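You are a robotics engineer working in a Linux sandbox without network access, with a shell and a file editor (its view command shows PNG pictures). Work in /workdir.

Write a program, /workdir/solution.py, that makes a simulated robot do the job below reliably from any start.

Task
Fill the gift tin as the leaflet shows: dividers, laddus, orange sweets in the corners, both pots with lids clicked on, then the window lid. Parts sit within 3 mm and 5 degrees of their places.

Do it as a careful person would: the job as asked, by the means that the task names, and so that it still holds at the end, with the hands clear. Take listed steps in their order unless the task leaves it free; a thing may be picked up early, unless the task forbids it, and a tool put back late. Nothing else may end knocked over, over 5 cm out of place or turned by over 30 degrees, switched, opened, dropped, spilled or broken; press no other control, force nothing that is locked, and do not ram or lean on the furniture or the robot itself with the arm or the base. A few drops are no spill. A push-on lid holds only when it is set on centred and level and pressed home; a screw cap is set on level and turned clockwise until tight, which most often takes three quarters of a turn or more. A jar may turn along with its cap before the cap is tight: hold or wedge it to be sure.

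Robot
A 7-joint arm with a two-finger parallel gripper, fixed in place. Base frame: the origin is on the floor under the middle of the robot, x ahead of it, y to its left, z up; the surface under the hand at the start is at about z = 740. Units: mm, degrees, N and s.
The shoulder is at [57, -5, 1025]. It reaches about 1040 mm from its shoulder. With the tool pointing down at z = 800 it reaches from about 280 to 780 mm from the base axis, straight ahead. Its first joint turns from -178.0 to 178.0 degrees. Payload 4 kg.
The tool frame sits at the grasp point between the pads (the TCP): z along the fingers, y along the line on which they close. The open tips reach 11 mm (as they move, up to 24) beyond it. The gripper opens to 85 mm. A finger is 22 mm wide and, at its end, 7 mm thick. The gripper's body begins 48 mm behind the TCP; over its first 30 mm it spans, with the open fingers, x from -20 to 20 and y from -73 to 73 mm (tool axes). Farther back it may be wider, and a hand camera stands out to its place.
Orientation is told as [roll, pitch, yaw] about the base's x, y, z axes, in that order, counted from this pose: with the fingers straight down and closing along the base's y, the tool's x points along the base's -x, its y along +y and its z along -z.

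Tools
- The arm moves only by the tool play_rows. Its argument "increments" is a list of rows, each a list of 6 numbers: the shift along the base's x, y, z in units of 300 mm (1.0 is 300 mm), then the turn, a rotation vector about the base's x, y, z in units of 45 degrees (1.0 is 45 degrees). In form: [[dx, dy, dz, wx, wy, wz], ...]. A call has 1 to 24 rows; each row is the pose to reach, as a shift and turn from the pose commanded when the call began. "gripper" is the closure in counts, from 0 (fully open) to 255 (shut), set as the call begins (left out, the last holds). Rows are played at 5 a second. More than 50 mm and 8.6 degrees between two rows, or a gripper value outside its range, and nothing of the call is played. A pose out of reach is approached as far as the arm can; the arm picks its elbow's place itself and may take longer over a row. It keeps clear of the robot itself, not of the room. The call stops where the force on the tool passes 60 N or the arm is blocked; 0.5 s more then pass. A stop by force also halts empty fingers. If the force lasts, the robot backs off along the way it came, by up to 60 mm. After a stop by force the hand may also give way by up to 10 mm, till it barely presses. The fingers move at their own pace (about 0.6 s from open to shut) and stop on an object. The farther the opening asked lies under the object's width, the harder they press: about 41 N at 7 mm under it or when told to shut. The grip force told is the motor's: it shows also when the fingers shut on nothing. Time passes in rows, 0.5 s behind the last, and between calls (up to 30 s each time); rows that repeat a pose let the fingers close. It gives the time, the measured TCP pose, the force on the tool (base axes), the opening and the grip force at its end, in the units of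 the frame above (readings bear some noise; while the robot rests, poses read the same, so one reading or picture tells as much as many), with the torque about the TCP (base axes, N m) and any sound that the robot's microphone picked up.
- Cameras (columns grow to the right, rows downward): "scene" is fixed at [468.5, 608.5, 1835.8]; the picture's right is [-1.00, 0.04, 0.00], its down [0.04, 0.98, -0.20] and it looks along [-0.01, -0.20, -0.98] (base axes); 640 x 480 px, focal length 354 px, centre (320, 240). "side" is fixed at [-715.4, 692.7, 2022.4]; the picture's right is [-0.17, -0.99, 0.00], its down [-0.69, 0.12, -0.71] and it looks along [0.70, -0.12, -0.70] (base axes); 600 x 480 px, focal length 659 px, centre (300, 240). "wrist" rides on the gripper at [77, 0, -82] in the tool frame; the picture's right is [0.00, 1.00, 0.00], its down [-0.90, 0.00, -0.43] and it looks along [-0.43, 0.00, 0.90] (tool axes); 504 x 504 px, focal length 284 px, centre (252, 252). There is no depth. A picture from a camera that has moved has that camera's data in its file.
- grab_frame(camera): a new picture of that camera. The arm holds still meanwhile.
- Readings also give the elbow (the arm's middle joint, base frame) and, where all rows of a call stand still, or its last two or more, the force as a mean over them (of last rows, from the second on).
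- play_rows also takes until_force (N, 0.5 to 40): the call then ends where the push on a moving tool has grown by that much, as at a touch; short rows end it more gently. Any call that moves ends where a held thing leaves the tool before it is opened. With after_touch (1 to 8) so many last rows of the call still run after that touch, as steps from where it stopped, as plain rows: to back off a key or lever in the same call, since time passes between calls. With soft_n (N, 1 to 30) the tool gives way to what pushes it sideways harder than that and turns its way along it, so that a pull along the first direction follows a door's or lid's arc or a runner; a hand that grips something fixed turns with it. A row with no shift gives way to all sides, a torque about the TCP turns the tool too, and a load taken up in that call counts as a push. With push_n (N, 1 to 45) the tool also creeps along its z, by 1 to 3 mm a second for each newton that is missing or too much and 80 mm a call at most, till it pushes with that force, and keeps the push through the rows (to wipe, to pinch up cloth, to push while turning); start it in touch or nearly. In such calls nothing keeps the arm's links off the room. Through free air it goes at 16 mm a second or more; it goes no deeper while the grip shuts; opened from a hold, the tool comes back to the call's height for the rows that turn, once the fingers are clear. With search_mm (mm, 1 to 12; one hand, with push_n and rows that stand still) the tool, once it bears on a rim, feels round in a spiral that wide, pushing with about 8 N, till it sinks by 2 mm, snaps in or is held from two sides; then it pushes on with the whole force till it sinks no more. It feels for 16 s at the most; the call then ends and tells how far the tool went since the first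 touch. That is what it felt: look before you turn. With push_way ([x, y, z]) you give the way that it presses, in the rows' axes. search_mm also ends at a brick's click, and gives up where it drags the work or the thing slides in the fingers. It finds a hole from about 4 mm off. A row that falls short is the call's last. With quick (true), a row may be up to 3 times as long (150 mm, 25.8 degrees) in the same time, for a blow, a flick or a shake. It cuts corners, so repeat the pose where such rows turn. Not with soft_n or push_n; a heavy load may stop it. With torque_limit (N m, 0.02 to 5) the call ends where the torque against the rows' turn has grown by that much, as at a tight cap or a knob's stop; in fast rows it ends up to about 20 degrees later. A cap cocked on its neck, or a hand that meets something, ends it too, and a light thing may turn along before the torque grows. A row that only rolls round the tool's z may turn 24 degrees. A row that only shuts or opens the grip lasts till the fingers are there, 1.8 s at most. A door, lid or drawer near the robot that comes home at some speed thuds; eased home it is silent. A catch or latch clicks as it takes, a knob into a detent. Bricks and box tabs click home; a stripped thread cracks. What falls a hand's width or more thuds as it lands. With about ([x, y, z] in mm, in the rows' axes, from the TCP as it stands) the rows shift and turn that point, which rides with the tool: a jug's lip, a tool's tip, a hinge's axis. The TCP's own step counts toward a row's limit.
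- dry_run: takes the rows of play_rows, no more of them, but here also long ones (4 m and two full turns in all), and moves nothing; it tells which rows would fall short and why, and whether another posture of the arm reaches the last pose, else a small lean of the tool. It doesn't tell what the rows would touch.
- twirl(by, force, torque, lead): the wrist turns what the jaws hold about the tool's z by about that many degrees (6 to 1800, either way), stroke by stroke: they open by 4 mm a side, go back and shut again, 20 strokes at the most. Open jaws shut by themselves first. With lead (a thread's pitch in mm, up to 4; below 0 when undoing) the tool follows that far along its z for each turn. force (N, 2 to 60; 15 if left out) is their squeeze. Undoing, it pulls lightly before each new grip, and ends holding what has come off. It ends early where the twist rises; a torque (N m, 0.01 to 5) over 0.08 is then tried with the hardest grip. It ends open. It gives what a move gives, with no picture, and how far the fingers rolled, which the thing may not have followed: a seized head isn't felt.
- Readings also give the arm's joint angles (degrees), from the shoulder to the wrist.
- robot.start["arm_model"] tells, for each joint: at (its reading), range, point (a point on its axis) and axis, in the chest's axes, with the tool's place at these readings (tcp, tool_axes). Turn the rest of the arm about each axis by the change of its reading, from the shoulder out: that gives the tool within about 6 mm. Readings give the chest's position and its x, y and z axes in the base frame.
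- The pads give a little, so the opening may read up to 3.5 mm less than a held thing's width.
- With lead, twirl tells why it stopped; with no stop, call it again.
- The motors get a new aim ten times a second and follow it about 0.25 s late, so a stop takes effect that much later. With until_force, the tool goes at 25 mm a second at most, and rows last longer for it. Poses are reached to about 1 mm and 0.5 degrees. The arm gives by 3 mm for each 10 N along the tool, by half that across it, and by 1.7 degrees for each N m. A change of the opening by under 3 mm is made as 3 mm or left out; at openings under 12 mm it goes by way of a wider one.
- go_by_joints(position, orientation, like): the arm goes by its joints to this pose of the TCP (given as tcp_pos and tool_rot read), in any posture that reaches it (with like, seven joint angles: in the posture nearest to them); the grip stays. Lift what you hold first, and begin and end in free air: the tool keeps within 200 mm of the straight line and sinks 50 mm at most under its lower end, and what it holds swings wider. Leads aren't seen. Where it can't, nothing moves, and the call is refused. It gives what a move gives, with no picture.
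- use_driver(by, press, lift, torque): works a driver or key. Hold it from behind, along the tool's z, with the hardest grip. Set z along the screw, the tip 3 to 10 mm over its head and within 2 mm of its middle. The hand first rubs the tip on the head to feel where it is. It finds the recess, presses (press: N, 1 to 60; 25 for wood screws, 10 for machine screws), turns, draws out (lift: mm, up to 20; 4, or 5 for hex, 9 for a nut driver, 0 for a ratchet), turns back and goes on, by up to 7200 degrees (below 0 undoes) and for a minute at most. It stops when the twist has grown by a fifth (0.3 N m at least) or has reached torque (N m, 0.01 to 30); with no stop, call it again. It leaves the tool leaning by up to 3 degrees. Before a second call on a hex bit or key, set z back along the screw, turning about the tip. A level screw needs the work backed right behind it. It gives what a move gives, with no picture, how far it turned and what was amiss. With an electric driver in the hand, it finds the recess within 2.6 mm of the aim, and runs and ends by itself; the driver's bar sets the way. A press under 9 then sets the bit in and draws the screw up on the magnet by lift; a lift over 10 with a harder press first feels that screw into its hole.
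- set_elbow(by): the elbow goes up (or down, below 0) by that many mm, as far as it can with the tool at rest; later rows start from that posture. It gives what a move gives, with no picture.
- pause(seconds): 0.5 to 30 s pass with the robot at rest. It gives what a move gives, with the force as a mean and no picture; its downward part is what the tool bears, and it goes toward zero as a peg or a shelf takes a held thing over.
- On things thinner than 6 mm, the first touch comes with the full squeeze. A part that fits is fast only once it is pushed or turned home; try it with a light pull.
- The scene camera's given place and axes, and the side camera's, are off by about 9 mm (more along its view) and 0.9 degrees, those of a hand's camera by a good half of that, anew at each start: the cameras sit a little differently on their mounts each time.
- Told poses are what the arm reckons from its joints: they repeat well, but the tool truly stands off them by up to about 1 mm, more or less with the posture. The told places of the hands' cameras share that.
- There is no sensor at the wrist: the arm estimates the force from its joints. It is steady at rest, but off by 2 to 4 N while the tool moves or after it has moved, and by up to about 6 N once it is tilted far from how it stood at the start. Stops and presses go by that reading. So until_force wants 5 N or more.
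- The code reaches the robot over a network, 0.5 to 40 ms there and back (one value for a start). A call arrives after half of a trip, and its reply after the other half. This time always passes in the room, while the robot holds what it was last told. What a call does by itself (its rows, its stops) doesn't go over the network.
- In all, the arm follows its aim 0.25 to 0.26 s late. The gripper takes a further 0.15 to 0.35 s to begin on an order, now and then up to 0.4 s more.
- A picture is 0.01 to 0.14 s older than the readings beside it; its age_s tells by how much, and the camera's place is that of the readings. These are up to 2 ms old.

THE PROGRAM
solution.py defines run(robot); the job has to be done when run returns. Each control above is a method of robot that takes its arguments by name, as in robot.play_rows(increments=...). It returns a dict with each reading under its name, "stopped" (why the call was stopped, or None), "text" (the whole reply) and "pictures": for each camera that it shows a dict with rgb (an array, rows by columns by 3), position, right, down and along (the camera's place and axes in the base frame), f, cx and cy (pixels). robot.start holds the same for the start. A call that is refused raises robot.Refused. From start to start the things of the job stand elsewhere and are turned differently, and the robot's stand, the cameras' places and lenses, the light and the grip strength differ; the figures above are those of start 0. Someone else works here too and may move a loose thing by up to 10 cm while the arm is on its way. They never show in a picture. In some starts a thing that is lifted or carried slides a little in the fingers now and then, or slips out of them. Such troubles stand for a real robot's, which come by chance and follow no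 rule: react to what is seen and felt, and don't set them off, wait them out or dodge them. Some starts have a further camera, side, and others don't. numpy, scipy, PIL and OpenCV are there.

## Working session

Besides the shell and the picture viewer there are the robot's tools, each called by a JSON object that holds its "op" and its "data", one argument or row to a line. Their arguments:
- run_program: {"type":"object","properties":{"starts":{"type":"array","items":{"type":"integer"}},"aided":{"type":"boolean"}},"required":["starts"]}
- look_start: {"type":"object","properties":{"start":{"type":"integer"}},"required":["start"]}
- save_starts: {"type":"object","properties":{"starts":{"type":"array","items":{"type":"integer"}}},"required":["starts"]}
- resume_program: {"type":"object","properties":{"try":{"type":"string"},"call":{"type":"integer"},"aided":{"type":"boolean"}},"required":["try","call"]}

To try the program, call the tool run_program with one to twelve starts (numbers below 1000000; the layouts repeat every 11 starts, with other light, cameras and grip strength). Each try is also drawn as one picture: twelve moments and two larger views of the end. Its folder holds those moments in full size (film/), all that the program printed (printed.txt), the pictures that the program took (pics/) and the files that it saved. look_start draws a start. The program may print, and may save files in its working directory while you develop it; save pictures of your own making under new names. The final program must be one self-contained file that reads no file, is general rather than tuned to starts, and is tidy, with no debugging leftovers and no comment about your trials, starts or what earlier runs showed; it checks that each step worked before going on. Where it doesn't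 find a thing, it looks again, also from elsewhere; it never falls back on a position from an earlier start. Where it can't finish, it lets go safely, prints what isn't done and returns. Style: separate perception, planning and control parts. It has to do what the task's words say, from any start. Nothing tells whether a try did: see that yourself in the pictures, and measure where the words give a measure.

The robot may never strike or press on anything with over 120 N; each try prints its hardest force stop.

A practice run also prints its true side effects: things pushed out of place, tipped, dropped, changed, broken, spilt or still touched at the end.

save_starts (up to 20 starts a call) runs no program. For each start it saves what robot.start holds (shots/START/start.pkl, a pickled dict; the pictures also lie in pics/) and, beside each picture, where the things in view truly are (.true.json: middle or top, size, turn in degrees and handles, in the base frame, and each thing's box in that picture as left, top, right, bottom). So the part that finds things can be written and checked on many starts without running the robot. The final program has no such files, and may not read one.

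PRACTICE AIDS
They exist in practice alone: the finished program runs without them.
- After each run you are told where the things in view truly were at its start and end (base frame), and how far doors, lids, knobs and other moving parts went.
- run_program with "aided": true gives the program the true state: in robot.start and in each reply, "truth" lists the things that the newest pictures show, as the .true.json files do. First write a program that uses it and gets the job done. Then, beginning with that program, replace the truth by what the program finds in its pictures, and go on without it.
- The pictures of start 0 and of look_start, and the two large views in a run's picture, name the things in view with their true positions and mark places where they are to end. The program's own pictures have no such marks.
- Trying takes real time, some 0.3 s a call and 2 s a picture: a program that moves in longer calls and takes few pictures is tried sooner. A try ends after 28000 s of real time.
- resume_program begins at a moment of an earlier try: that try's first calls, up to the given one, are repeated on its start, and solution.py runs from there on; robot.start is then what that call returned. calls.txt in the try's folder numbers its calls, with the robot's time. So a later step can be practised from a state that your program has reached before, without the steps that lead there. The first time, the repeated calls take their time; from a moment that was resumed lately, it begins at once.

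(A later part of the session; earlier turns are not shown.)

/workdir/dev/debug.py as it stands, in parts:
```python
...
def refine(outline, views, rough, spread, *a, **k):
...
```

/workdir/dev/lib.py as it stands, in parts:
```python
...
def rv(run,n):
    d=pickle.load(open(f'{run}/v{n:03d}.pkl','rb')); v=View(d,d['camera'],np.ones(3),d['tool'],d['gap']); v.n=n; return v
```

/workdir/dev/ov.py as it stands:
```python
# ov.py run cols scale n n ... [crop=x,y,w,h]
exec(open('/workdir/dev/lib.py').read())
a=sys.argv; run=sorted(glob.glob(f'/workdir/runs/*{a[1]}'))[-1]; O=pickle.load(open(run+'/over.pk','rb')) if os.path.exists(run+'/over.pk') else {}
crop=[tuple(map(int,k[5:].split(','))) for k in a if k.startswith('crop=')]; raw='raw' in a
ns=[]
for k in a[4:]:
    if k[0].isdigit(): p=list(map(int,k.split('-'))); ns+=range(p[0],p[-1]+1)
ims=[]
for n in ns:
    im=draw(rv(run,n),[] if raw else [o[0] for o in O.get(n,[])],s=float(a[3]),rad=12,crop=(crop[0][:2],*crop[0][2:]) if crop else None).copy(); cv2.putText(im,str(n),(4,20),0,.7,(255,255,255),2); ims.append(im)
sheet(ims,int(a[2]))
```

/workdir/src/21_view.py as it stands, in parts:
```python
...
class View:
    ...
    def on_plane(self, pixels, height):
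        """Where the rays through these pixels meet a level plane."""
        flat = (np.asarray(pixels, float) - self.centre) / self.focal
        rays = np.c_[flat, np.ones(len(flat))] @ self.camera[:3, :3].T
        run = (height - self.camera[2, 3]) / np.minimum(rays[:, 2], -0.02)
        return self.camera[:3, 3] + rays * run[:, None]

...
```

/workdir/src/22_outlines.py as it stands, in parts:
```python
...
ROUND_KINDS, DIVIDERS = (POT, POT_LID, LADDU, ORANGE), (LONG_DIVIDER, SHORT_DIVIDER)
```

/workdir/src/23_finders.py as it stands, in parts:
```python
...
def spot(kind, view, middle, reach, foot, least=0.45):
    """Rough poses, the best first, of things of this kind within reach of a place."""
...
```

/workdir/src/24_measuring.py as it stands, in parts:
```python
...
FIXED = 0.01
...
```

```bash
cd /workdir && head -20 runs/008_start3/printed.txt; grep -n -A22 '===== long divider 0' runs/008_start3/log.txt | cut -c1-420; grep -n -A26 '===== short divider 2' runs/008_start3/log.txt | cut -c1-520
```

```text
Fit(x=array([ 1.08, -1.39,  4.15, -0.01,  0.34, -0.31, -0.28, -0.12, -0.13,  0.18]), hits=1039, visible=1062) [ 636.24 -101.09  740.39] 89.78106422847056
long divider touch [ 0.82 -0.12 16.58  0.6   0.1  -0.21]
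long divider round [-2.28 -1.22 -0.42 -1.5  -0.29 -0.11]
long divider touch [ 0.83 -0.09 22.18 -0.2   0.01  0.07]
long divider round [-1.37 -3.29 11.48  4.2   0.12  0.87]
long divider round [ 1.33 -2.19 -0.02  1.8   0.2   0.07]
short divider touch [ 0.67 -0.08 21.69 -0.1   0.01  0.12]
short divider round [ 2.27  0.42 11.09 -0.51  3.21  0.63]
short divider round [-1.13 -0.68 -1.31 -0.   -0.89 -0.08]
short divider touch [ 0.23 -0.17  9.   -0.2   0.   -0.03]
short divider round [-0.57  1.23 -1.1  -0.2  -0.09 -0.83]
short divider touch [ 0.71 -0.3  21.86 -0.2  -0.59  0.02]
short divider round [ 0.51 -0.3  11.16 -0.42  4.3   1.33]
short divider round [ 2.91 -0.2  10.96 -0.5   4.5   0.94]
short divider round [-1.49 -1.1  -1.24 -0.1   0.71  0.12]
pot drop 2.4 [-0.07 -0.34  2.   -0.1   0.2   0.02] 40.0
pot drop 2.1 [ 0.1   0.02  1.5  -0.21  0.08 -0.18] 39.7
pot lid touch [ 0.8  -0.29  1.7   0.21 -0.21 -0.27]
pot lid press [ 1.7  -0.49  0.3   0.07 -0.21  0.23]
tip touch [0.64 0.58 2.01 0.07 0.21 0.  ]
71:===== long divider 0
72-plan 1.2 lean 0 twist 26 spin 0 side -0 t 0.01
73-   play#29 n=8 {} z=845.6 err [ 0.3  -0.14  0.01 -0.    0.3   0.09] F [-1.4 -0.6  1.8] T [-0.13, -0.36, -0.04] gap 85.2/85.2 g0.0 q -36,66,-37,40,33,81,13  
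74-   picture 10 wrist call#31
75-   fit divider_outline v[10] x [-0.3   0.56 -0.    0.   -0.    0.08] 86/88 at [ 647.69 -289.29  752.39] 0.59
76-plan 1.2 lean 0 twist 26 spin 0 side 0 t 0.02
77-   play#32 n=5 {} z=815.3 err [-0.29 -0.33 -0.29  0.1   0.2  -0.09] F [ 2.2  2.  -0.8] T [-0.33, 0.4, 0.07] gap 16.1/16.0 g0.2 q -36,67,-36,43,34,77,12  
78-   play#33 n=10 {'until_force': 7} z=785.4 err [-0.39 -0.03 -0.19  0.1   0.2  -0.09] F [-0.1  0.4  0.6] T [-0.16, -0.12, 0.12] gap 16.1/16.0 g0.0 q -36,69,-35,45,34,74,12  
79-   play#34 n=3 {} z=785.4 err [-0.37  0.08 -0.13  0.07 -0.36 -0.07] F [0.3 0.5 0. ] T [-0.25, 0.06, 0.07] gap 2.8/0.0 g29.0 q -37,68,-35,46,34,73,12  
80-held [ 0.32  0.16 -0.3  -0.1  -0.3  -0.09]
81-   play#35 n=4 {} z=836.2 err [ 0.64  0.95  0.44  0.05  0.15 -0.05] F [-0.6 -0.6 -2.2] T [0.05, -0.15, -0.09] gap 2.8/0.0 g28.8 q -36,66,-37,42,34,80,12  
82-   play#36 n=19 {} z=812.5 err [ 0.1  -0.52 -0.5   0.    0.2  -0.09] F [2.6 0.2 0.6] T [-0.15, 0.29, 0.01] gap 2.8/0.0 g28.8 q -34,59,-54,79,49,66,64  
83-   picture 11 wrist call#38
84-   fit divider_outline v[11] x [-0.1   0.02 -0.   -0.    0.   -0.06] 48/48 at [ 610.72 -101.7   780.09] 89.63
85-   fit tin_outline v[11] x [ 0.23  0.1  -0.18 -0.    0.    0.06] 126/149 at [ 636.14 -100.86  740.21] 89.84
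86-   play#39 n=2 {} z=809.8 err [ 0.72  0.48 -0.02  0.    0.11 -0.21] F [3.3 0.  0.6] T [-0.07, 0.41, 0.08] gap 2.8/0.0 g28.7 q -34,60,-54,79,49,66,64  
87-   play#40 n=22 {'until_force': 6} z=799.4 err [ 0.82 -0.12 22.58  0.6   0.1  -0.21] F [ 1.9 -1.5 -0.1] T [0.12, 0.33, 0.02] gap 2.8/0.0 g28.8 q -34,60,-53,79,49,65,64 stopped in row 11: the force on the tool changed by as much as was asked; the commanded pose now lies on the row's line, as far along as the tool got 
88-long divider touch [ 0.82 -0.12 16.58  0.6   0.1  -0.21]
89-   play#41 n=3 {'push_n': 12, 'search_mm': 3, 'push_way': [0.0, 0.0, -1.0]} z=782.4 err [ -2.53  -1.18 -17.    -1.68  -0.32  -0.05] F [0.3 0.2 1.3] T [-0.02, 0.15, 0.12] gap 2.8/0.0 g28.7 q -33,60,-50,81,51,62,62 stopped in row 3: it sank and bears again, or is held from two sides; the commanded pose is now the measured one ['the tool went since the first touch: [-2.9, -1.3, -15.9]']
90-long divider round [-2.28 -1.22 -0.42 -1.5  -0.29 -0.11]
91-   play#42 n=3 {} z=782.2 err [ 1.2  -0.83 -0.2  -0.5  -0.22  0.07] F [-0.1 -0.4  0.4] T [-0.15, 0.03, 0.14] gap 12.1/12.0 g0.2 q -33,60,-50,81,51,62,62  
92-   play#43 n=4 {} z=826.7 err [ 0.24 -0.68 -0.15 -0.35 -0.15 -0.05] F [ 0.8 -0.8 -0.5] T [-0.1, 0.06, -0.1] gap 12.1/12.0 g0.1 q -33,57,-52,80,48,66,64  
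93-   play#44 n=1 {} z=842.1 err [ 0.74 -0.78 -0.24  0.15 -0.26  0.05] F [ 0.6  0.8 -1.2] T [-0.19, 0.05, -0.07] gap 85.2/85.2 g0.1 q -34,56,-53,79,47,68,65  
175:===== short divider 2
176-plan 0.3 lean 0 twist 29 spin 180 side -0 t 0.01
177-   play#103 n=8 {} z=845.1 err [-0.04 -0.76 -0.49  0.2   0.3   0.19] F [-0.2  1.8  0.7] T [-0.27, 0.0, 0.04] gap 85.2/85.2 g0.2 q -37,63,-29,43,26,78,18  
178-   picture 22 wrist call#105
179-   fit divider_outline v[22] x [-0.04  0.44 -0.    0.   -0.    0.09] 88/88 at [ 648.19 -316.41  752.39] 0.61
180-plan 0.3 lean 0 twist 29 spin 180 side 0 t 0.01
181-   play#106 n=5 {} z=815.9 err [ 0.31 -0.19  0.31 -0.1  -0.2  -0.01] F [ 1.  -0.8  1.5] T [-0.06, 0.04, -0.05] gap 16.1/16.0 g0.1 q -38,64,-28,47,26,74,17  
182-   play#107 n=11 {'until_force': 7} z=785.5 err [ 0.61  0.01 -0.09 -0.1  -0.2   0.09] F [-0.5  2.3  2.7] T [-0.57, -0.16, 0.1] gap 16.1/16.0 g0.0 q -38,66,-29,48,28,71,16  
183-   play#108 n=3 {} z=785.7 err [ 0.52 -0.1   0.14 -0.07  0.16 -0.04] F [-1.2  0.7  1.7] T [-0.25, -0.25, 0.05] gap 2.8/0.0 g28.7 q -38,67,-29,48,28,71,16  
184-held [-0.65 -0.16  0.11  0.1   0.1  -0.01]
185-   play#109 n=4 {} z=835.3 err [-0.13  0.13 -0.55 -0.05  0.11 -0.02] F [ 0.6  0.4 -1.5] T [-0.17, 0.03, -0.03] gap 2.8/0.0 g28.8 q -38,63,-29,45,27,76,18  
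186-   play#110 n=9 {} z=813.2 err [ 0.16  0.54 -0.1  -0.1   0.3  -0.17] F [1.5 0.7 0.9] T [-0.27, 0.06, 0.04] gap 2.8/0.0 g28.9 q -28,55,-28,69,26,62,-2  
187-   picture 23 wrist call#112
188-   fit divider_outline v[23] x [-0.24  0.05  0.   -0.    0.    0.02] 52/52 at [ 636.04 -151.86  780.39] -0.37
189-   fit tin_outline v[23] x [-0.31 -0.06  0.04 -0.    0.   -0.17] 93/93 at [ 636.29 -101.4   740.43] 89.61
190-   play#113 n=1 {} z=810.6 err [-0.59 -0.    0.26 -0.1  -0.09  0.12] F [2.2 1.1 0. ] T [-0.23, 0.39, 0.09] gap 2.8/0.0 g29.3 q -28,55,-28,70,26,61,-3  
191-   play#114 n=23 {'until_force': 6} z=805.2 err [ 0.71 -0.3  27.86 -0.2  -0.59  0.02] F [1.4 2.2 1.7] T [-0.47, 0.05, -0.09] gap 2.8/0.0 g28.6 q -28,55,-28,70,27,60,-3 stopped in row 8: the force on the tool changed by as much as was asked; the commanded pose now lies on the row's line, as far along as the tool got 
192-short divider touch [ 0.71 -0.3  21.86 -0.2  -0.59  0.02]
193-   play#115 n=3 {'push_n': 12, 'search_mm': 3, 'push_way': [0.0, 0.0, -1.0]} z=794.5 err [  0.3   -0.21 -10.7   -0.36   4.48   1.32] F [-0.9  1.7  1.5] T [-0.45, -0.24, 0.06] gap 2.8/0.0 g28.6 q -26,59,-26,64,26,67,0 stopped in row 3: it sank and bears again, or is held from two sides; the commanded pose is now the measured one ['the tool went since the first touch: [0.5, 0.0, -9.6]']
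194-short divider round [ 0.51 -0.3  11.16 -0.42  4.3   1.33]
195-   play#116 n=3 {'push_n': 12, 'search_mm': 3, 'push_way': [0.0, 0.0, -1.0]} z=794.3 err [ 2.61 -0.05 -0.2  -0.35  0.2  -0.38] F [0.9 2.8 0.4] T [-0.45, 0.04, 0.07] gap 2.8/0.0 g28.3 q -25,59,-26,63,25,68,0 stopped in row 3: it sank and bears again, or is held from two sides; the commanded pose is now the measured one ['the tool went since the first touch: [2.2, 0.1, -0.3]']
196-short divider round [ 2.91 -0.2  10.96 -0.5   4.5   0.94]
197-   play#117 n=3 {'push_n': 12, 'search_mm': 3, 'push_way': [0.0, 0.0, -1.0]} z=782.1 err [ -4.4   -0.93 -12.34   0.17  -3.66  -1.09] F [0.3 0.7 0.1] T [-0.28, -0.26, 0.04] gap 2.8/0.0 g29.6 q -27,57,-25,70,25,59,-2 stopped in row 3: it sank and bears again, or is held from two sides; the commanded pose is now the measured one ['the tool went since the first touch: [-4.5, -0.7, -12.1]']
198-short divider round [-1.49 -1.1  -1.24 -0.1   0.71  0.12]
199-   play#118 n=3 {} z=782.0 err [-0.1  -0.55 -0.1   0.14 -0.   -0.76] F [-0.3  0.4 -0.1] T [-0.31, -0.25, 0.05] gap 12.1/12.0 g0.0 q -27,57,-25,70,25,59,-2  
200-   play#119 n=4 {} z=826.5 err [ 0.43 -0.69 -0.28  0.1  -0.   -0.53] F [ 1.3 -0.7 -1.7] T [0.0, 0.14, -0.02] gap 12.1/12.0 g0.0 q -27,54,-26,68,23,64,0  
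201-   play#120 n=1 {} z=842.2 err [ 0.53 -0.59  0.13  0.   -0.1  -0.43] F [ 2.9 -0.8 -1.4] T [0.02, 0.34, -0.03] gap 85.2/85.2 g0.0 q -27,52,-26,67,23,66,0  
```

View /workdir/runs/008_start3/film.png

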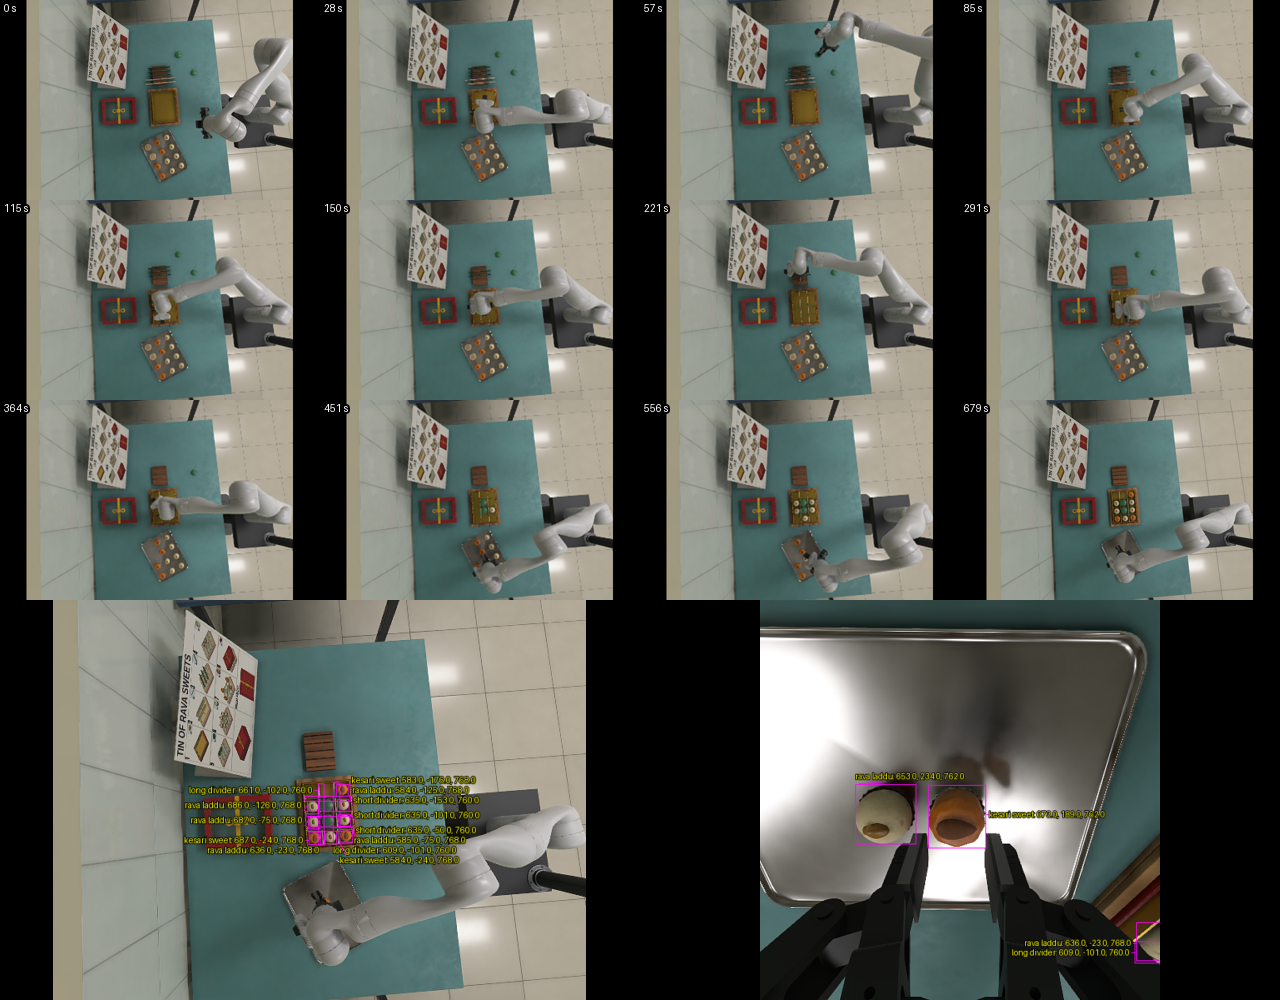

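```bash
cd /workdir && L=runs/008_start3/log.txt; sed -n '/===== pot lid 0/,/===== pot lid 1/p' $L | cut -c1-330 | sed 's/q [-0-9,]* //'; sed -n '/===== laddu 5/,/===== orange sweet 0/p' $L | cut -c1-300| sed 's/q [-0-9,]* //';  sed -n '/===== orange sweet 3/,$p' $L | cut -c1-300| sed 's/q [-0-9,]* //'; grep -n -i 'click\|sound\|thud' $L | grep -v 'tip press' | cut -c1-400
```

```text
===== pot lid 0
plan 0.8 lean 0 twist 24 spin 0 side -135 t 0.16
   play#155 n=15 {} z=824.1 err [-0.35 -0.45  0.09 -0.11 -0.28  0.19] F [-0.4  0.9  1.3] T [-0.11, -0.06, 0.07] gap 85.2/85.2 g0.1  
   picture 31 wrist call#157
   fit silhouette v[31] x [-0.17 -0.05 -0.   -0.   -0.   -0.  ] 33/48 at [ 509.36 -458.18  740.39] 113.01
plan 0.8 lean 0 twist 24 spin 0 side -135 t 0.15
   play#158 n=5 {} z=793.4 err [-0.56 -0.02 -0.61 -0.07 -0.19  0.29] F [1.1 0.6 1.3] T [-0.1, 0.15, 0.08] gap 56.4/56.0 g0.0  
   play#159 n=10 {'until_force': 7} z=764.2 err [-0.36  0.28  0.19 -0.11  0.26  0.19] F [2.5 1.5 0.3] T [-0.28, 0.26, 0.1] gap 56.4/56.0 g0.1  
   play#160 n=3 {} z=764.2 err [-0.25  0.2   0.14 -0.08  0.18  0.13] F [2.5 1.5 0.4] T [-0.28, 0.26, 0.09] gap 41.5/34.0 g33.3  
held [0.53 0.04 0.19 0.2  0.2  0.19]
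   play#161 n=5 {} z=826.7 err [ 0.12  0.04  0.08 -0.05  0.13  0.09] F [1.  0.4 0.2] T [-0.04, 0.13, -0.05] gap 41.5/34.0 g33.1  
   play#162 n=16 {} z=819.8 err [-0.    0.31 -0.    0.21 -0.21 -0.27] F [0.7 0.6 1.3] T [-0.27, 0.07, 0.21] gap 41.5/34.0 g32.7  
   picture 32 wrist call#164
   fit silhouette v[32] x [ 0.13  0.03  0.18  0.   -0.   -0.  ] 28/32 at [636.41 -75.75 796.47] 89.51
   play#165 n=2 {} z=817.1 err [-0.1   0.01  0.3   0.21 -0.21 -0.27] F [1.8 0.6 1.7] T [-0.36, 0.22, 0.14] gap 41.5/34.0 g32.8  
   play#166 n=16 {'until_force': 6} z=801.5 err [ 0.8  -0.29  7.7   0.21 -0.21 -0.27] F [1.4 0.8 1.8] T [-0.33, 0.1, 0.15] gap 41.5/34.0 g32.9 stopped in row 15: the force on the tool changed by as much as was asked; the commanded pose now lies on the row's line, as far along as the tool got 
pot lid touch [ 0.8  -0.29  1.7   0.21 -0.21 -0.27]
   play#167 n=10 {'push_n': 15, 'push_way': [0.0, 0.0, -1.0]} z=800.1 err [ 1.46 -0.4  -1.4   0.01 -0.15  0.31] F [-2.1  1.3 15. ] T [-0.41, 0.16, 0.08] gap 41.5/34.0 g32.8  ['heard: snap']
pot lid press [ 1.7  -0.49  0.3   0.07 -0.21  0.23]
   play#168 n=3 {} z=800.4 err [-0.2  -0.28  0.3   0.   -0.1   0.22] F [0.6 1.1 1.1] T [-0.35, 0.0, 0.03] gap 48.4/48.0 g0.0  
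   play#169 n=3 {} z=817.7 err [-1.54  0.2  -8.92  0.07 -0.14  0.15] F [ 0.8  0.6 -1.9] T [-0.21, 0.07, -0.05] gap 48.4/48.0 g0.1  
   play#170 n=5 {} z=823.1 err [ 0.44  0.18 -0.69  0.14  0.42  0.  ] F [ 1.2  2.2 -0.1] T [-0.41, 0.18, -0.05] gap 0.0/0.0 g26.2  
   play#171 n=14 {'until_force': 6} z=810.8 err [0.64 0.58 8.01 0.07 0.21 0.  ] F [0.7 1.5 0.7] T [-0.42, 0.18, 0.16] gap 0.0/0.0 g23.8 stopped in row 13: the force on the tool changed by as much as was asked; the commanded pose now lies on the row's line, as far along as the tool got 
tip touch [0.64 0.58 2.01 0.07 0.21 0.  ]
   play#172 n=10 {'push_n': 15, 'push_way': [0.0, 0.0, -1.0]} z=810.2 err [ 1.65  0.21 -0.6  -0.02 -0.21  0.  ] F [-2.7  1.3 15.5] T [-0.25, 0.14, 0.13] gap 0.0/0.0 g24.1  
tip press 15 [ 1.84  0.38  1.41  0.   -0.14  0.  ] [-2.7  1.3 15.5] False
   play#173 n=10 {'push_n': 25, 'push_way': [0.0, 0.0, -1.0]} z=810.0 err [ 0.4   0.14 -0.62 -0.15 -0.43  0.  ] F [-5.1  1.4 24.6] T [-0.22, 0.24, 0.12] gap 0.0/0.0 g23.7  
tip press 25 [ 2.24  0.38  1.21 -0.14 -0.42  0.  ] [-5.1  1.4 24.6] False
   play#174 n=10 {'push_n': 35, 'push_way': [0.0, 0.0, -1.0]} z=809.8 err [ 0.48  0.   -0.63 -0.04 -0.51  0.  ] F [-8.2  1.4 34.8] T [-0.17, 0.31, 0.07] gap 0.0/0.0 g23.7  
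tip press 35 [ 2.44  0.28  1.01 -0.07 -0.64  0.  ] [-8.2  1.4 34.8] False
   play#175 n=10 {'push_n': 45, 'push_way': [0.0, 0.0, -1.0]} z=809.7 err [ 0.54 -0.1  -0.54 -0.03 -0.36 -0.1 ] F [-11.9   1.7  44.3] T [-0.14, 0.42, 0.06] gap 0.0/0.0 g24.0  
tip press 45 [ 2.64  0.18  0.91 -0.07 -0.64 -0.1 ] [-11.9   1.7  44.3] False
   play#176 n=2 {} z=809.8 err [ 2.44  0.18 -6.99 -0.21 -0.64 -0.1 ] F [-5.1  1.2 33.9] T [-0.18, 0.27, 0.09] gap 0.0/0.0 g24.3  
   play#177 n=7 {'until_force': 6} z=810.8 err [ 3.14 -0.02 10.01 -0.21 -0.07 -0.1 ] F [-1.7  0.6  3.7] T [-0.14, 0.04, 0.13] gap 0.0/0.0 g23.6 stopped in row 6: the force on the tool changed by as much as was asked; the commanded pose now lies on the row's line, as far along as the tool got 
tip touch [ 3.14 -0.02  2.01 -0.21 -0.07 -0.1 ]
   play#178 n=2 {} z=824.1 err [ 1.2  -0.11 -2.5  -0.15  0.52  0.03] F [-0.1 -0.9 -1.4] T [0.03, -0.04, -0.24] gap 0.0/0.0 g26.3  
   play#179 n=2 {} z=871.6 err [ 1.5   0.09  0.8  -0.08  0.45  0.03] F [ 0.2  1.  -2. ] T [-0.33, -0.1, -0.04] gap 85.2/85.2 g0.1  
   picture 33 wrist call#181
   fit silhouette v[33] x [-0.58 -3.49  0.    0.   -0.    0.  ] 43/48 at [639.75 -76.77 775.99] 89.78
===== pot lid 1
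===== laddu 5
plan 6.7 lean 0 twist -60 spin 0 side -150 t 2.03
   play#289 n=16 {} z=843.2 err [-0.16  0.21 -0.19  0.14  0.02 -0.11] F [ 0.  -1.2  1.9] T [0.1, -0.13, 0.05] gap 84.9/85.2 g0.1  
   picture 52 wrist call#291
   fit silhouette v[52] x [0. 0. 0. 0. 0. 0.] 0/48 at [584.06 224.09 744.39] 113.01
plan 6.7 lean 0 twist -60 spin 0 side -150 t 2.05
   play#292 n=5 {} z=813.0 err [-0.46 -0.09 -0.39  0.06  0.08 -0.01] F [-0.4  0.1  2.1] T [-0.02, -0.01, 0.17] gap 52.1/52.0 g0.1  
   play#293 n=10 {'until_force': 7} z=783.4 err [ 0.54  0.31  0.01  0.14  0.02 -0.01] F [ 1.3 -1.1  1.4] T [0.04, 0.26, 0.06] gap 52.1/52.0 g0.1  
   play#294 n=3 {} z=783.2 err [ 0.18  0.21 -0.2   0.1   0.01 -0.01] F [ 1.2 -1.   1.4] T [0.05, 0.19, 0.06] gap 30.7/31.0 g0.0  
held [-0.02  0.52 -0.19 -0.1   0.1  -0.01]
   play#295 n=5 {} z=841.4 err [ 0.12 -0.25  0.17  0.07  0.01 -0.01] F [ 0.5 -1.1 -2.2] T [0.11, 0.04, -0.22] gap 30.7/31.0 g0.2  
   play#296 n=16 {} z=833.5 err [-0.82 -0.1   0.7   0.01 -0.22  0.33] F [ 1.4 -0.4 -0.6] T [0.03, 0.19, 0.19] gap 30.7/31.0 g0.0  
   picture 53 wrist call#298
   fit silhouette v[53] x [0. 0. 0. 0. 0. 0.] 0/28 at [ 635.43 -177.65  794.79] 90.11
   play#299 n=16 {'until_force': 6} z=794.7 err [ 0.28 -0.5   0.3   0.01 -0.22  0.33] F [-0.8 -1.3  2.1] T [0.16, -0.12, 0.13] gap 30.7/31.0 g0.1  
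laddu drop 5.6 [ 0.28 -0.5   5.9   0.01 -0.22  0.33] 30.7
   play#300 n=3 {} z=794.7 err [ 0.19 -0.35  0.21  0.01 -0.15 -0.27] F [-0.4 -1.5  2.1] T [0.18, -0.11, 0.15] gap 41.9/42.0 g0.1  
   play#301 n=3 {} z=826.8 err [ 0.13 -0.15  0.18  0.06 -0.19 -0.19] F [-0.1  0.9 -2.4] T [-0.21, -0.1, 0.05] gap 41.9/42.0 g0.0  
   play#302 n=1 {} z=854.4 err [-0.07  0.25 -0.15 -0.06  0.2   0.01] F [ 0.5  0.2 -1.1] T [-0.03, 0.21, -0.02] gap 85.2/85.2 g0.0  
   picture 54 wrist call#304
   fit silhouette v[54] x [-3.43 -0.49 -0.    0.   -0.   -0.  ] 5/48 at [ 636.42 -181.02  749.99] 89.78
===== orange sweet 0
===== orange sweet 3
plan 6.5 lean 0 twist 6 spin 0 side -90 t 2.15
   play#353 n=11 {} z=844.3 err [-0.09  0.42 -0.65 -0.04  0.09  0.09] F [-1.9 -0.7  0.6] T [0.04, -0.36, 0.05] gap 85.2/85.2 g0.1  
   picture 64 wrist call#355
   fit silhouette v[64] x [-0.45 -0.72  0.    0.   -0.   -0.  ] 40/48 at [673.53 188.75 744.39] 113.01
plan 6.5 lean 0 twist 6 spin 0 side -90 t 2.17
   play#356 n=5 {} z=815.0 err [ 0.37 -0.25  0.05  0.05  0.13 -0.01] F [-1.5  0.2 -0.3] T [-0.17, -0.32, 0.04] gap 52.4/52.0 g0.1  
   play#357 n=11 {'until_force': 7} z=792.5 err [ 0.47 -0.15  7.55  0.15  0.17 -0.01] F [-0.1 -1.5  2. ] T [-0.04, -0.03, 0.24] gap 52.4/52.0 g0.3 stopped in row 11: the force on the tool changed by as much as was asked; the commanded pose now lies on the row's line, as far al
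   play#358 n=3 {} z=793.9 err [ 0.33 -0.1   1.4   0.14  0.03  0.09] F [-2.1 -1.8  2.6] T [0.13, -0.25, 0.06] gap 31.9/31.0 g4.4 stopped in row 3: the held thing left the tool; the commanded pose is now the measured one 
held [-0.37 -0.15  8.96 -0.2   0.    0.09]
   play#359 n=5 {} z=818.8 err [  0.03  -0.37 -33.14   0.14  -0.07   0.07] F [-0.8  0.8 -0.3] T [-0.26, 0.0, 0.02] gap 31.3/31.0 g0.1 stopped in row 3: the held thing left the tool; the commanded pose is now the measured one 
```

```bash
cd /workdir && L=runs/008_start3/log.txt; grep -E '=====|fit |plan' $L | sed -n '48,400p' | cut -c1-130 | sed 's/-0\.  /0/g; s/ 0\.  / 0/g; s/  */ /g' | awk '/=====/{printf "\n%s",$0;next} /fit/{printf " | %s %s %s %s %s %s %s", $3,$5,$6,$7,$8,$(NF-6),$(NF-5);next}' | head -40
```

```text
 | v[19] [ 0.13 0.32 0 85/88 at | v[20] [-0.31 -0.05 0 0 ] 50/52 | v[20] [-1.13 0.26 0.29 0 74/94 at | v[21] [-0.38 1.28 0 0 -0.75] 87/88
===== short divider 2 | v[22] [-0.04 0.44 0 0 88/88 at | v[23] [-0.24 0.05 0 0 52/52 at | v[23] [-0.31 -0.06 0.04 0 93/93 at | v[24] [-1.54 -1.4 0 0 88/88 at
===== pot 0 | v[25] [ 0.43 0.47 0 0] 93/96 | v[26] [-0.1 0.17 -0.29 0 66/84 at | v[27] [-0.59 0.07 0 0 0] 91/96
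===== pot 1 | v[28] [-0.3 -0.26 0 0 0] 95/96 | v[29] [0 0.04 -0.75 0 73/84 at | v[30] [ 0.05 -0.99 0 94/96 at
===== pot lid 0 | v[31] [-0.17 -0.05 0 0 33/48 at | v[32] [ 0.13 0.03 0.18 0] 28/32 | v[33] [-0.58 -3.49 0 0 0] 43/48
===== pot lid 1 | v[34] [-0.15 0.99 0 0 35/48 at | v[35] [ 0.02 0 0.22 26/32 at | v[36] [-0.34 -2.56 0 0 42/48 at
===== laddu 0 | v[37] [-0.36 0.18 0 0 0] 46/48 | v[38] [-0.04 0.79 -0.62 0 0] 35/36 | v[39] [-0.5 -0.26 0 0 0] 38/48
===== laddu 1 | v[40] [-0.25 -0.11 0 0 0] 48/48 | v[41] [-0.01 0.54 -0.42 0 0] 36/36 | v[42] [-0.49 -0.13 0 0 0] 44/48
===== laddu 2 | v[43] [-0.19 0.11 0 0 0] 48/48 | v[44] [-0.06 0.66 -0.56 0 35/36 at | v[45] [-0.18 0.21 0 0 29/48 at
===== laddu 3 | v[46] [-0.1 0.97 0 0 0] 48/48 | v[47] [-0.11 0.86 -0.49 0 at [ | v[48] [-0.26 0.63 0 0 41/48 at
===== laddu 4 | v[49] [-0.08 0.03 0 0 0] 45/48 | v[50] [ 0.34 -0.13 -0.52 0] 22/35 | v[51] [ 0.54 -0.74 0 0] 48/48
===== laddu 5 | v[52] [0. 0. 0. 0. 0.] 0/48 | v[53] [0. 0. 0. 0. 0/28 at | v[54] [-3.43 -0.49 0 0 5/48 at
===== orange sweet 0 | v[55] [ 0.26 -0.02 0 0] 37/48 | v[56] [ 0.14 -0.22 -1.77 0] 20/35 | v[57] [-0.91 0.51 0 0 0] 30/48
===== orange sweet 1 | v[58] [-0.64 -0.2 0 0 0] 42/48 | v[59] [ 0.14 0.34 -0.19 0] 20/36 | v[60] [-0.25 0.2 0 0 0] 45/48
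===== orange sweet 2 | v[61] [-0.19 -0.06 0 0 0] 45/48 | v[62] [-0.56 -0.02 0.59 0 19/36 at | v[63] [ 0.88 1.43 0 31/48 at
===== orange sweet 3 | v[64] [-0.45 -0.72 0 0 0] 40/48
```

```bash
cd /workdir && python dev/ov.py 008_start3 4 0.95 6 7 8 26 27 32 33 38 39 52 56 64
```

```text
(no output)
```

View /tmp/m1.png

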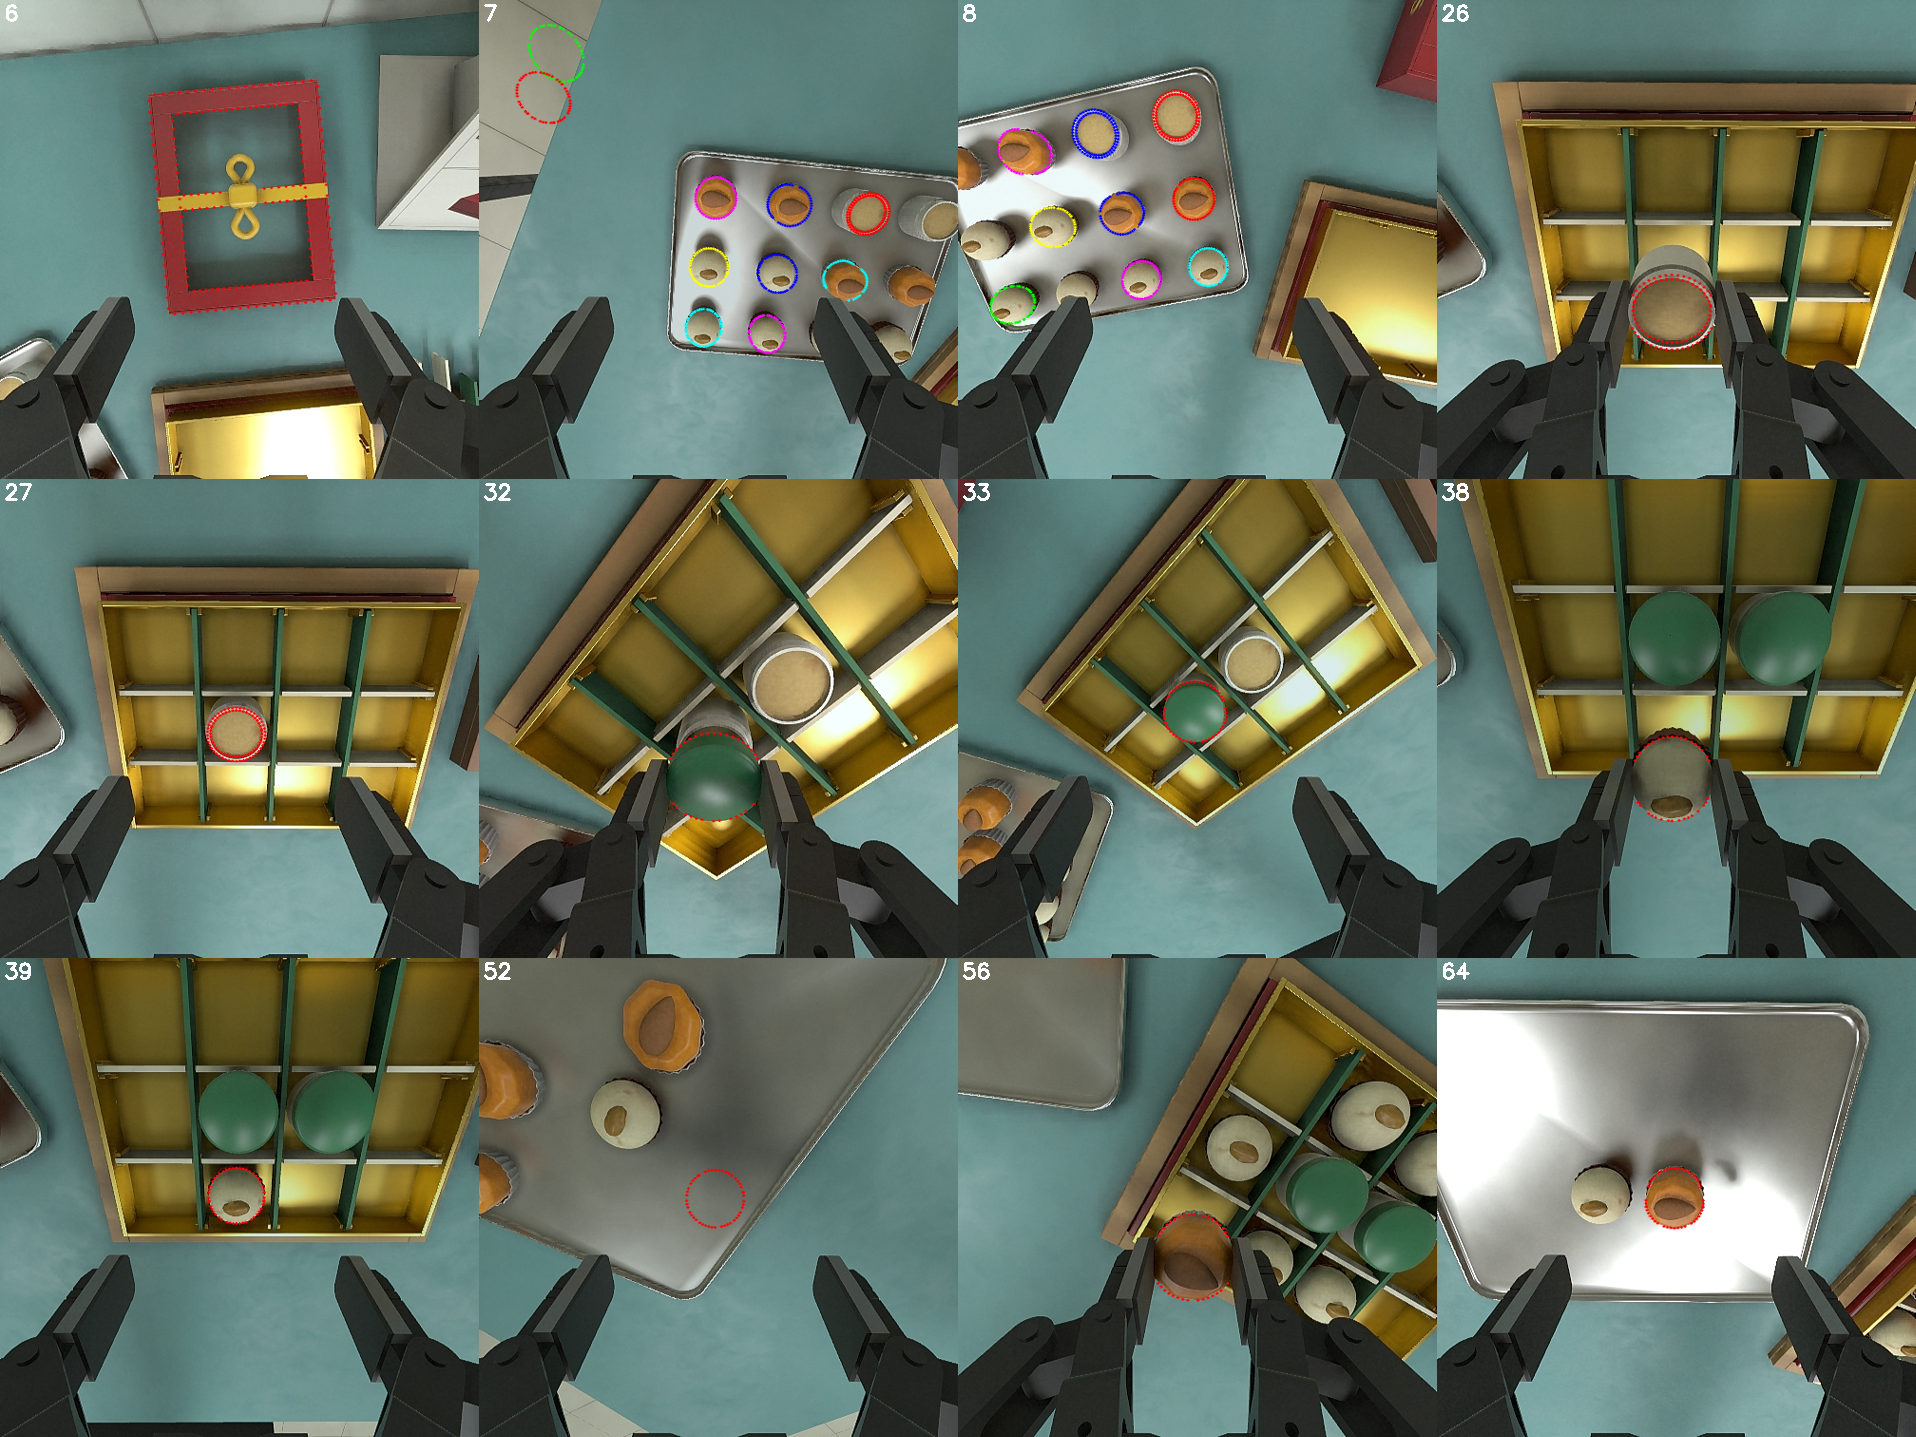

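```bash
cd /workdir && cat > /tmp/a.py <<'P'
exec(open('/workdir/dev/lib.py').read())
run='runs/008_start3'
import time
for n in [7,8,25,27,28,31,33,34,37,39,40,43,46,52,55,58,61,63,64]:
    v=rv(run,n); mid=v.on_plane([v.centre],760)[0]; t0=time.time(); out=[]
    for k in ROUND_KINDS:
        for p in spot(k,v,mid,170,744.4,.45):
            q,fit=refine(k.outline,[v],p,(5,5,FIXED,FIXED,FIXED,FIXED))
            q2,fit2=refine(k.outline,[v],q,(15,15,15,FIXED,FIXED,FIXED),(4,3,2))
            out.append(f'{k.name[:6]}({q[0,3]:.0f},{q[1,3]:.0f}) {fit.hits}>{fit2.hits}/{fit.visible} z{q2[2,3]-740.4:.1f}')
    print(n,f'{time.time()-t0:.1f}s','; '.join(out))
P
python /tmp/a.py
```

```text
7 0.3s pot(736,215) 96>96/96 z4.0; pot(762,153) 68>67/72 z3.6; laddu(647,250) 48>48/48 z1.5; laddu(584,224) 40>40/48 z0.6; laddu(558,286) 34>45/48 z-3.8; laddu(621,312) 47>48/48 z-1.7; orange(709,277) 42>42/48 z5.7; orange(683,339) 46>46/48 z4.0; orange(673,189) 40>40/40 z5.3
8 0.4s pot(762,154) 82>87/96 z2.5; pot(736,215) 86>86/96 z2.6; pot(719,17) 23>20/96 z11.8; laddu(611,162) 48>48/48 z1.0; laddu(647,250) 48>48/48 z0.1; laddu(637,100) 48>48/48 z2.0; laddu(559,286) 38>38/48 z-0.1; orange(700,127) 48>47/48 z4.6; orange(674,188) 44>46/48 z5.1; orange(710,277) 43>43/48 z5.4
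25 0.3s pot(762,154) 93>93/96 z3.5; pot(736,216) 86>86/96 z2.7; laddu(637,101) 33>35/48 z1.3; laddu(610,162) 35>35/48 z1.7; orange(699,127) 41>41/48 z6.8; orange(710,277) 28>31/36 z4.9; orange(673,189) 32>33/33 z5.7
27 0.1s pot(635,-76) 55>90/96 z9.4
28 0.4s pot(736,215) 95>94/96 z2.9; laddu(585,224) 28>36/48 z0.7; laddu(637,100) 30>33/48 z1.3; laddu(647,251) 30>48/48 z-0.2; orange(699,127) 44>44/48 z5.7; orange(684,339) 33>39/48 z6.1; orange(710,277) 38>36/48 z3.1; orange(673,189) 42>42/48 z5.9
31 0.1s pot li(512,-459) 24>35/48 z-0.4; pot li(417,-327) 29>30/31 z0.9
33 0.1s pot(636,-126) 51>92/96 z10.2; pot li(634,-69) 16>44/48 z36.4
34 0.1s pot li(414,-324) 23>36/48 z-0.5
37 0.2s laddu(647,250) 47>48/48 z2.8; laddu(558,286) 33>35/48 z1.0; laddu(621,312) 46>47/48 z1.3; laddu(577,220) 3>21/32 z1.1; orange(710,277) 23>28/48 z7.7; orange(684,339) 40>41/48 z4.1; orange(673,188) 28>28/37 z6.9
39 0.1s pot li(640,-140) 14>25/48 z28.8; pot li(640,-80) 10>48/48 z36.4
40 0.2s laddu(584,224) 36>36/48 z2.3; laddu(647,250) 48>48/48 z1.6; orange(710,277) 37>37/48 z5.3; orange(699,126) 26>24/37 z7.1; orange(684,338) 23>29/48 z7.1; orange(673,189) 34>38/48 z6.4
43 0.2s pot li(631,-59) 8>7/33 z4.6; pot li(678,-55) 8>8/36 z2.6; laddu(586,224) 18>26/35 z0.4; laddu(611,162) 48>48/48 z2.3; laddu(637,100) 48>48/48 z2.9; orange(700,127) 41>38/48 z4.8; orange(674,188) 34>35/48 z5.6
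46 0.1s laddu(584,223) 48>48/48 z2.8; laddu(606,150) 6>7/35 z15.1; laddu(558,286) 47>48/48 z2.7
52 0.1s laddu(656,233) 48>48/48 z3.4; orange(673,188) 26>29/48 z6.0; orange(710,276) 20>22/27 z1.9; orange(677,328) 1>2/31 z2.7
55 0.2s laddu(655,233) 38>37/48 z2.3; laddu(667,499) 4>5/36 z7.6; orange(673,189) 36>38/40 z4.6; orange(709,277) 31>33/35 z4.9; orange(683,339) 40>40/48 z4.0
58 0.1s laddu(655,233) 32>48/48 z0.4; orange(710,277) 41>44/48 z3.4; orange(673,189) 29>30/31 z1.7
61 0.2s laddu(626,-27) 8>10/32 z13.2; orange(700,127) 45>45/48 z4.3; orange(674,188) 32>32/35 z6.0; orange(684,-29) 11>11/28 z0.4
63 0.3s pot li(640,-116) 14>43/48 z35.9; pot li(644,-56) 7>39/48 z36.0; laddu(688,-124) 20>37/48 z9.4; laddu(689,-72) 13>15/31 z10.9; laddu(584,-124) 35>41/48 z8.7; orange(582,-175) 25>29/48 z0.4
64 0.1s laddu(655,233) 48>48/48 z2.5; orange(674,189) 43>43/48 z4.3
```

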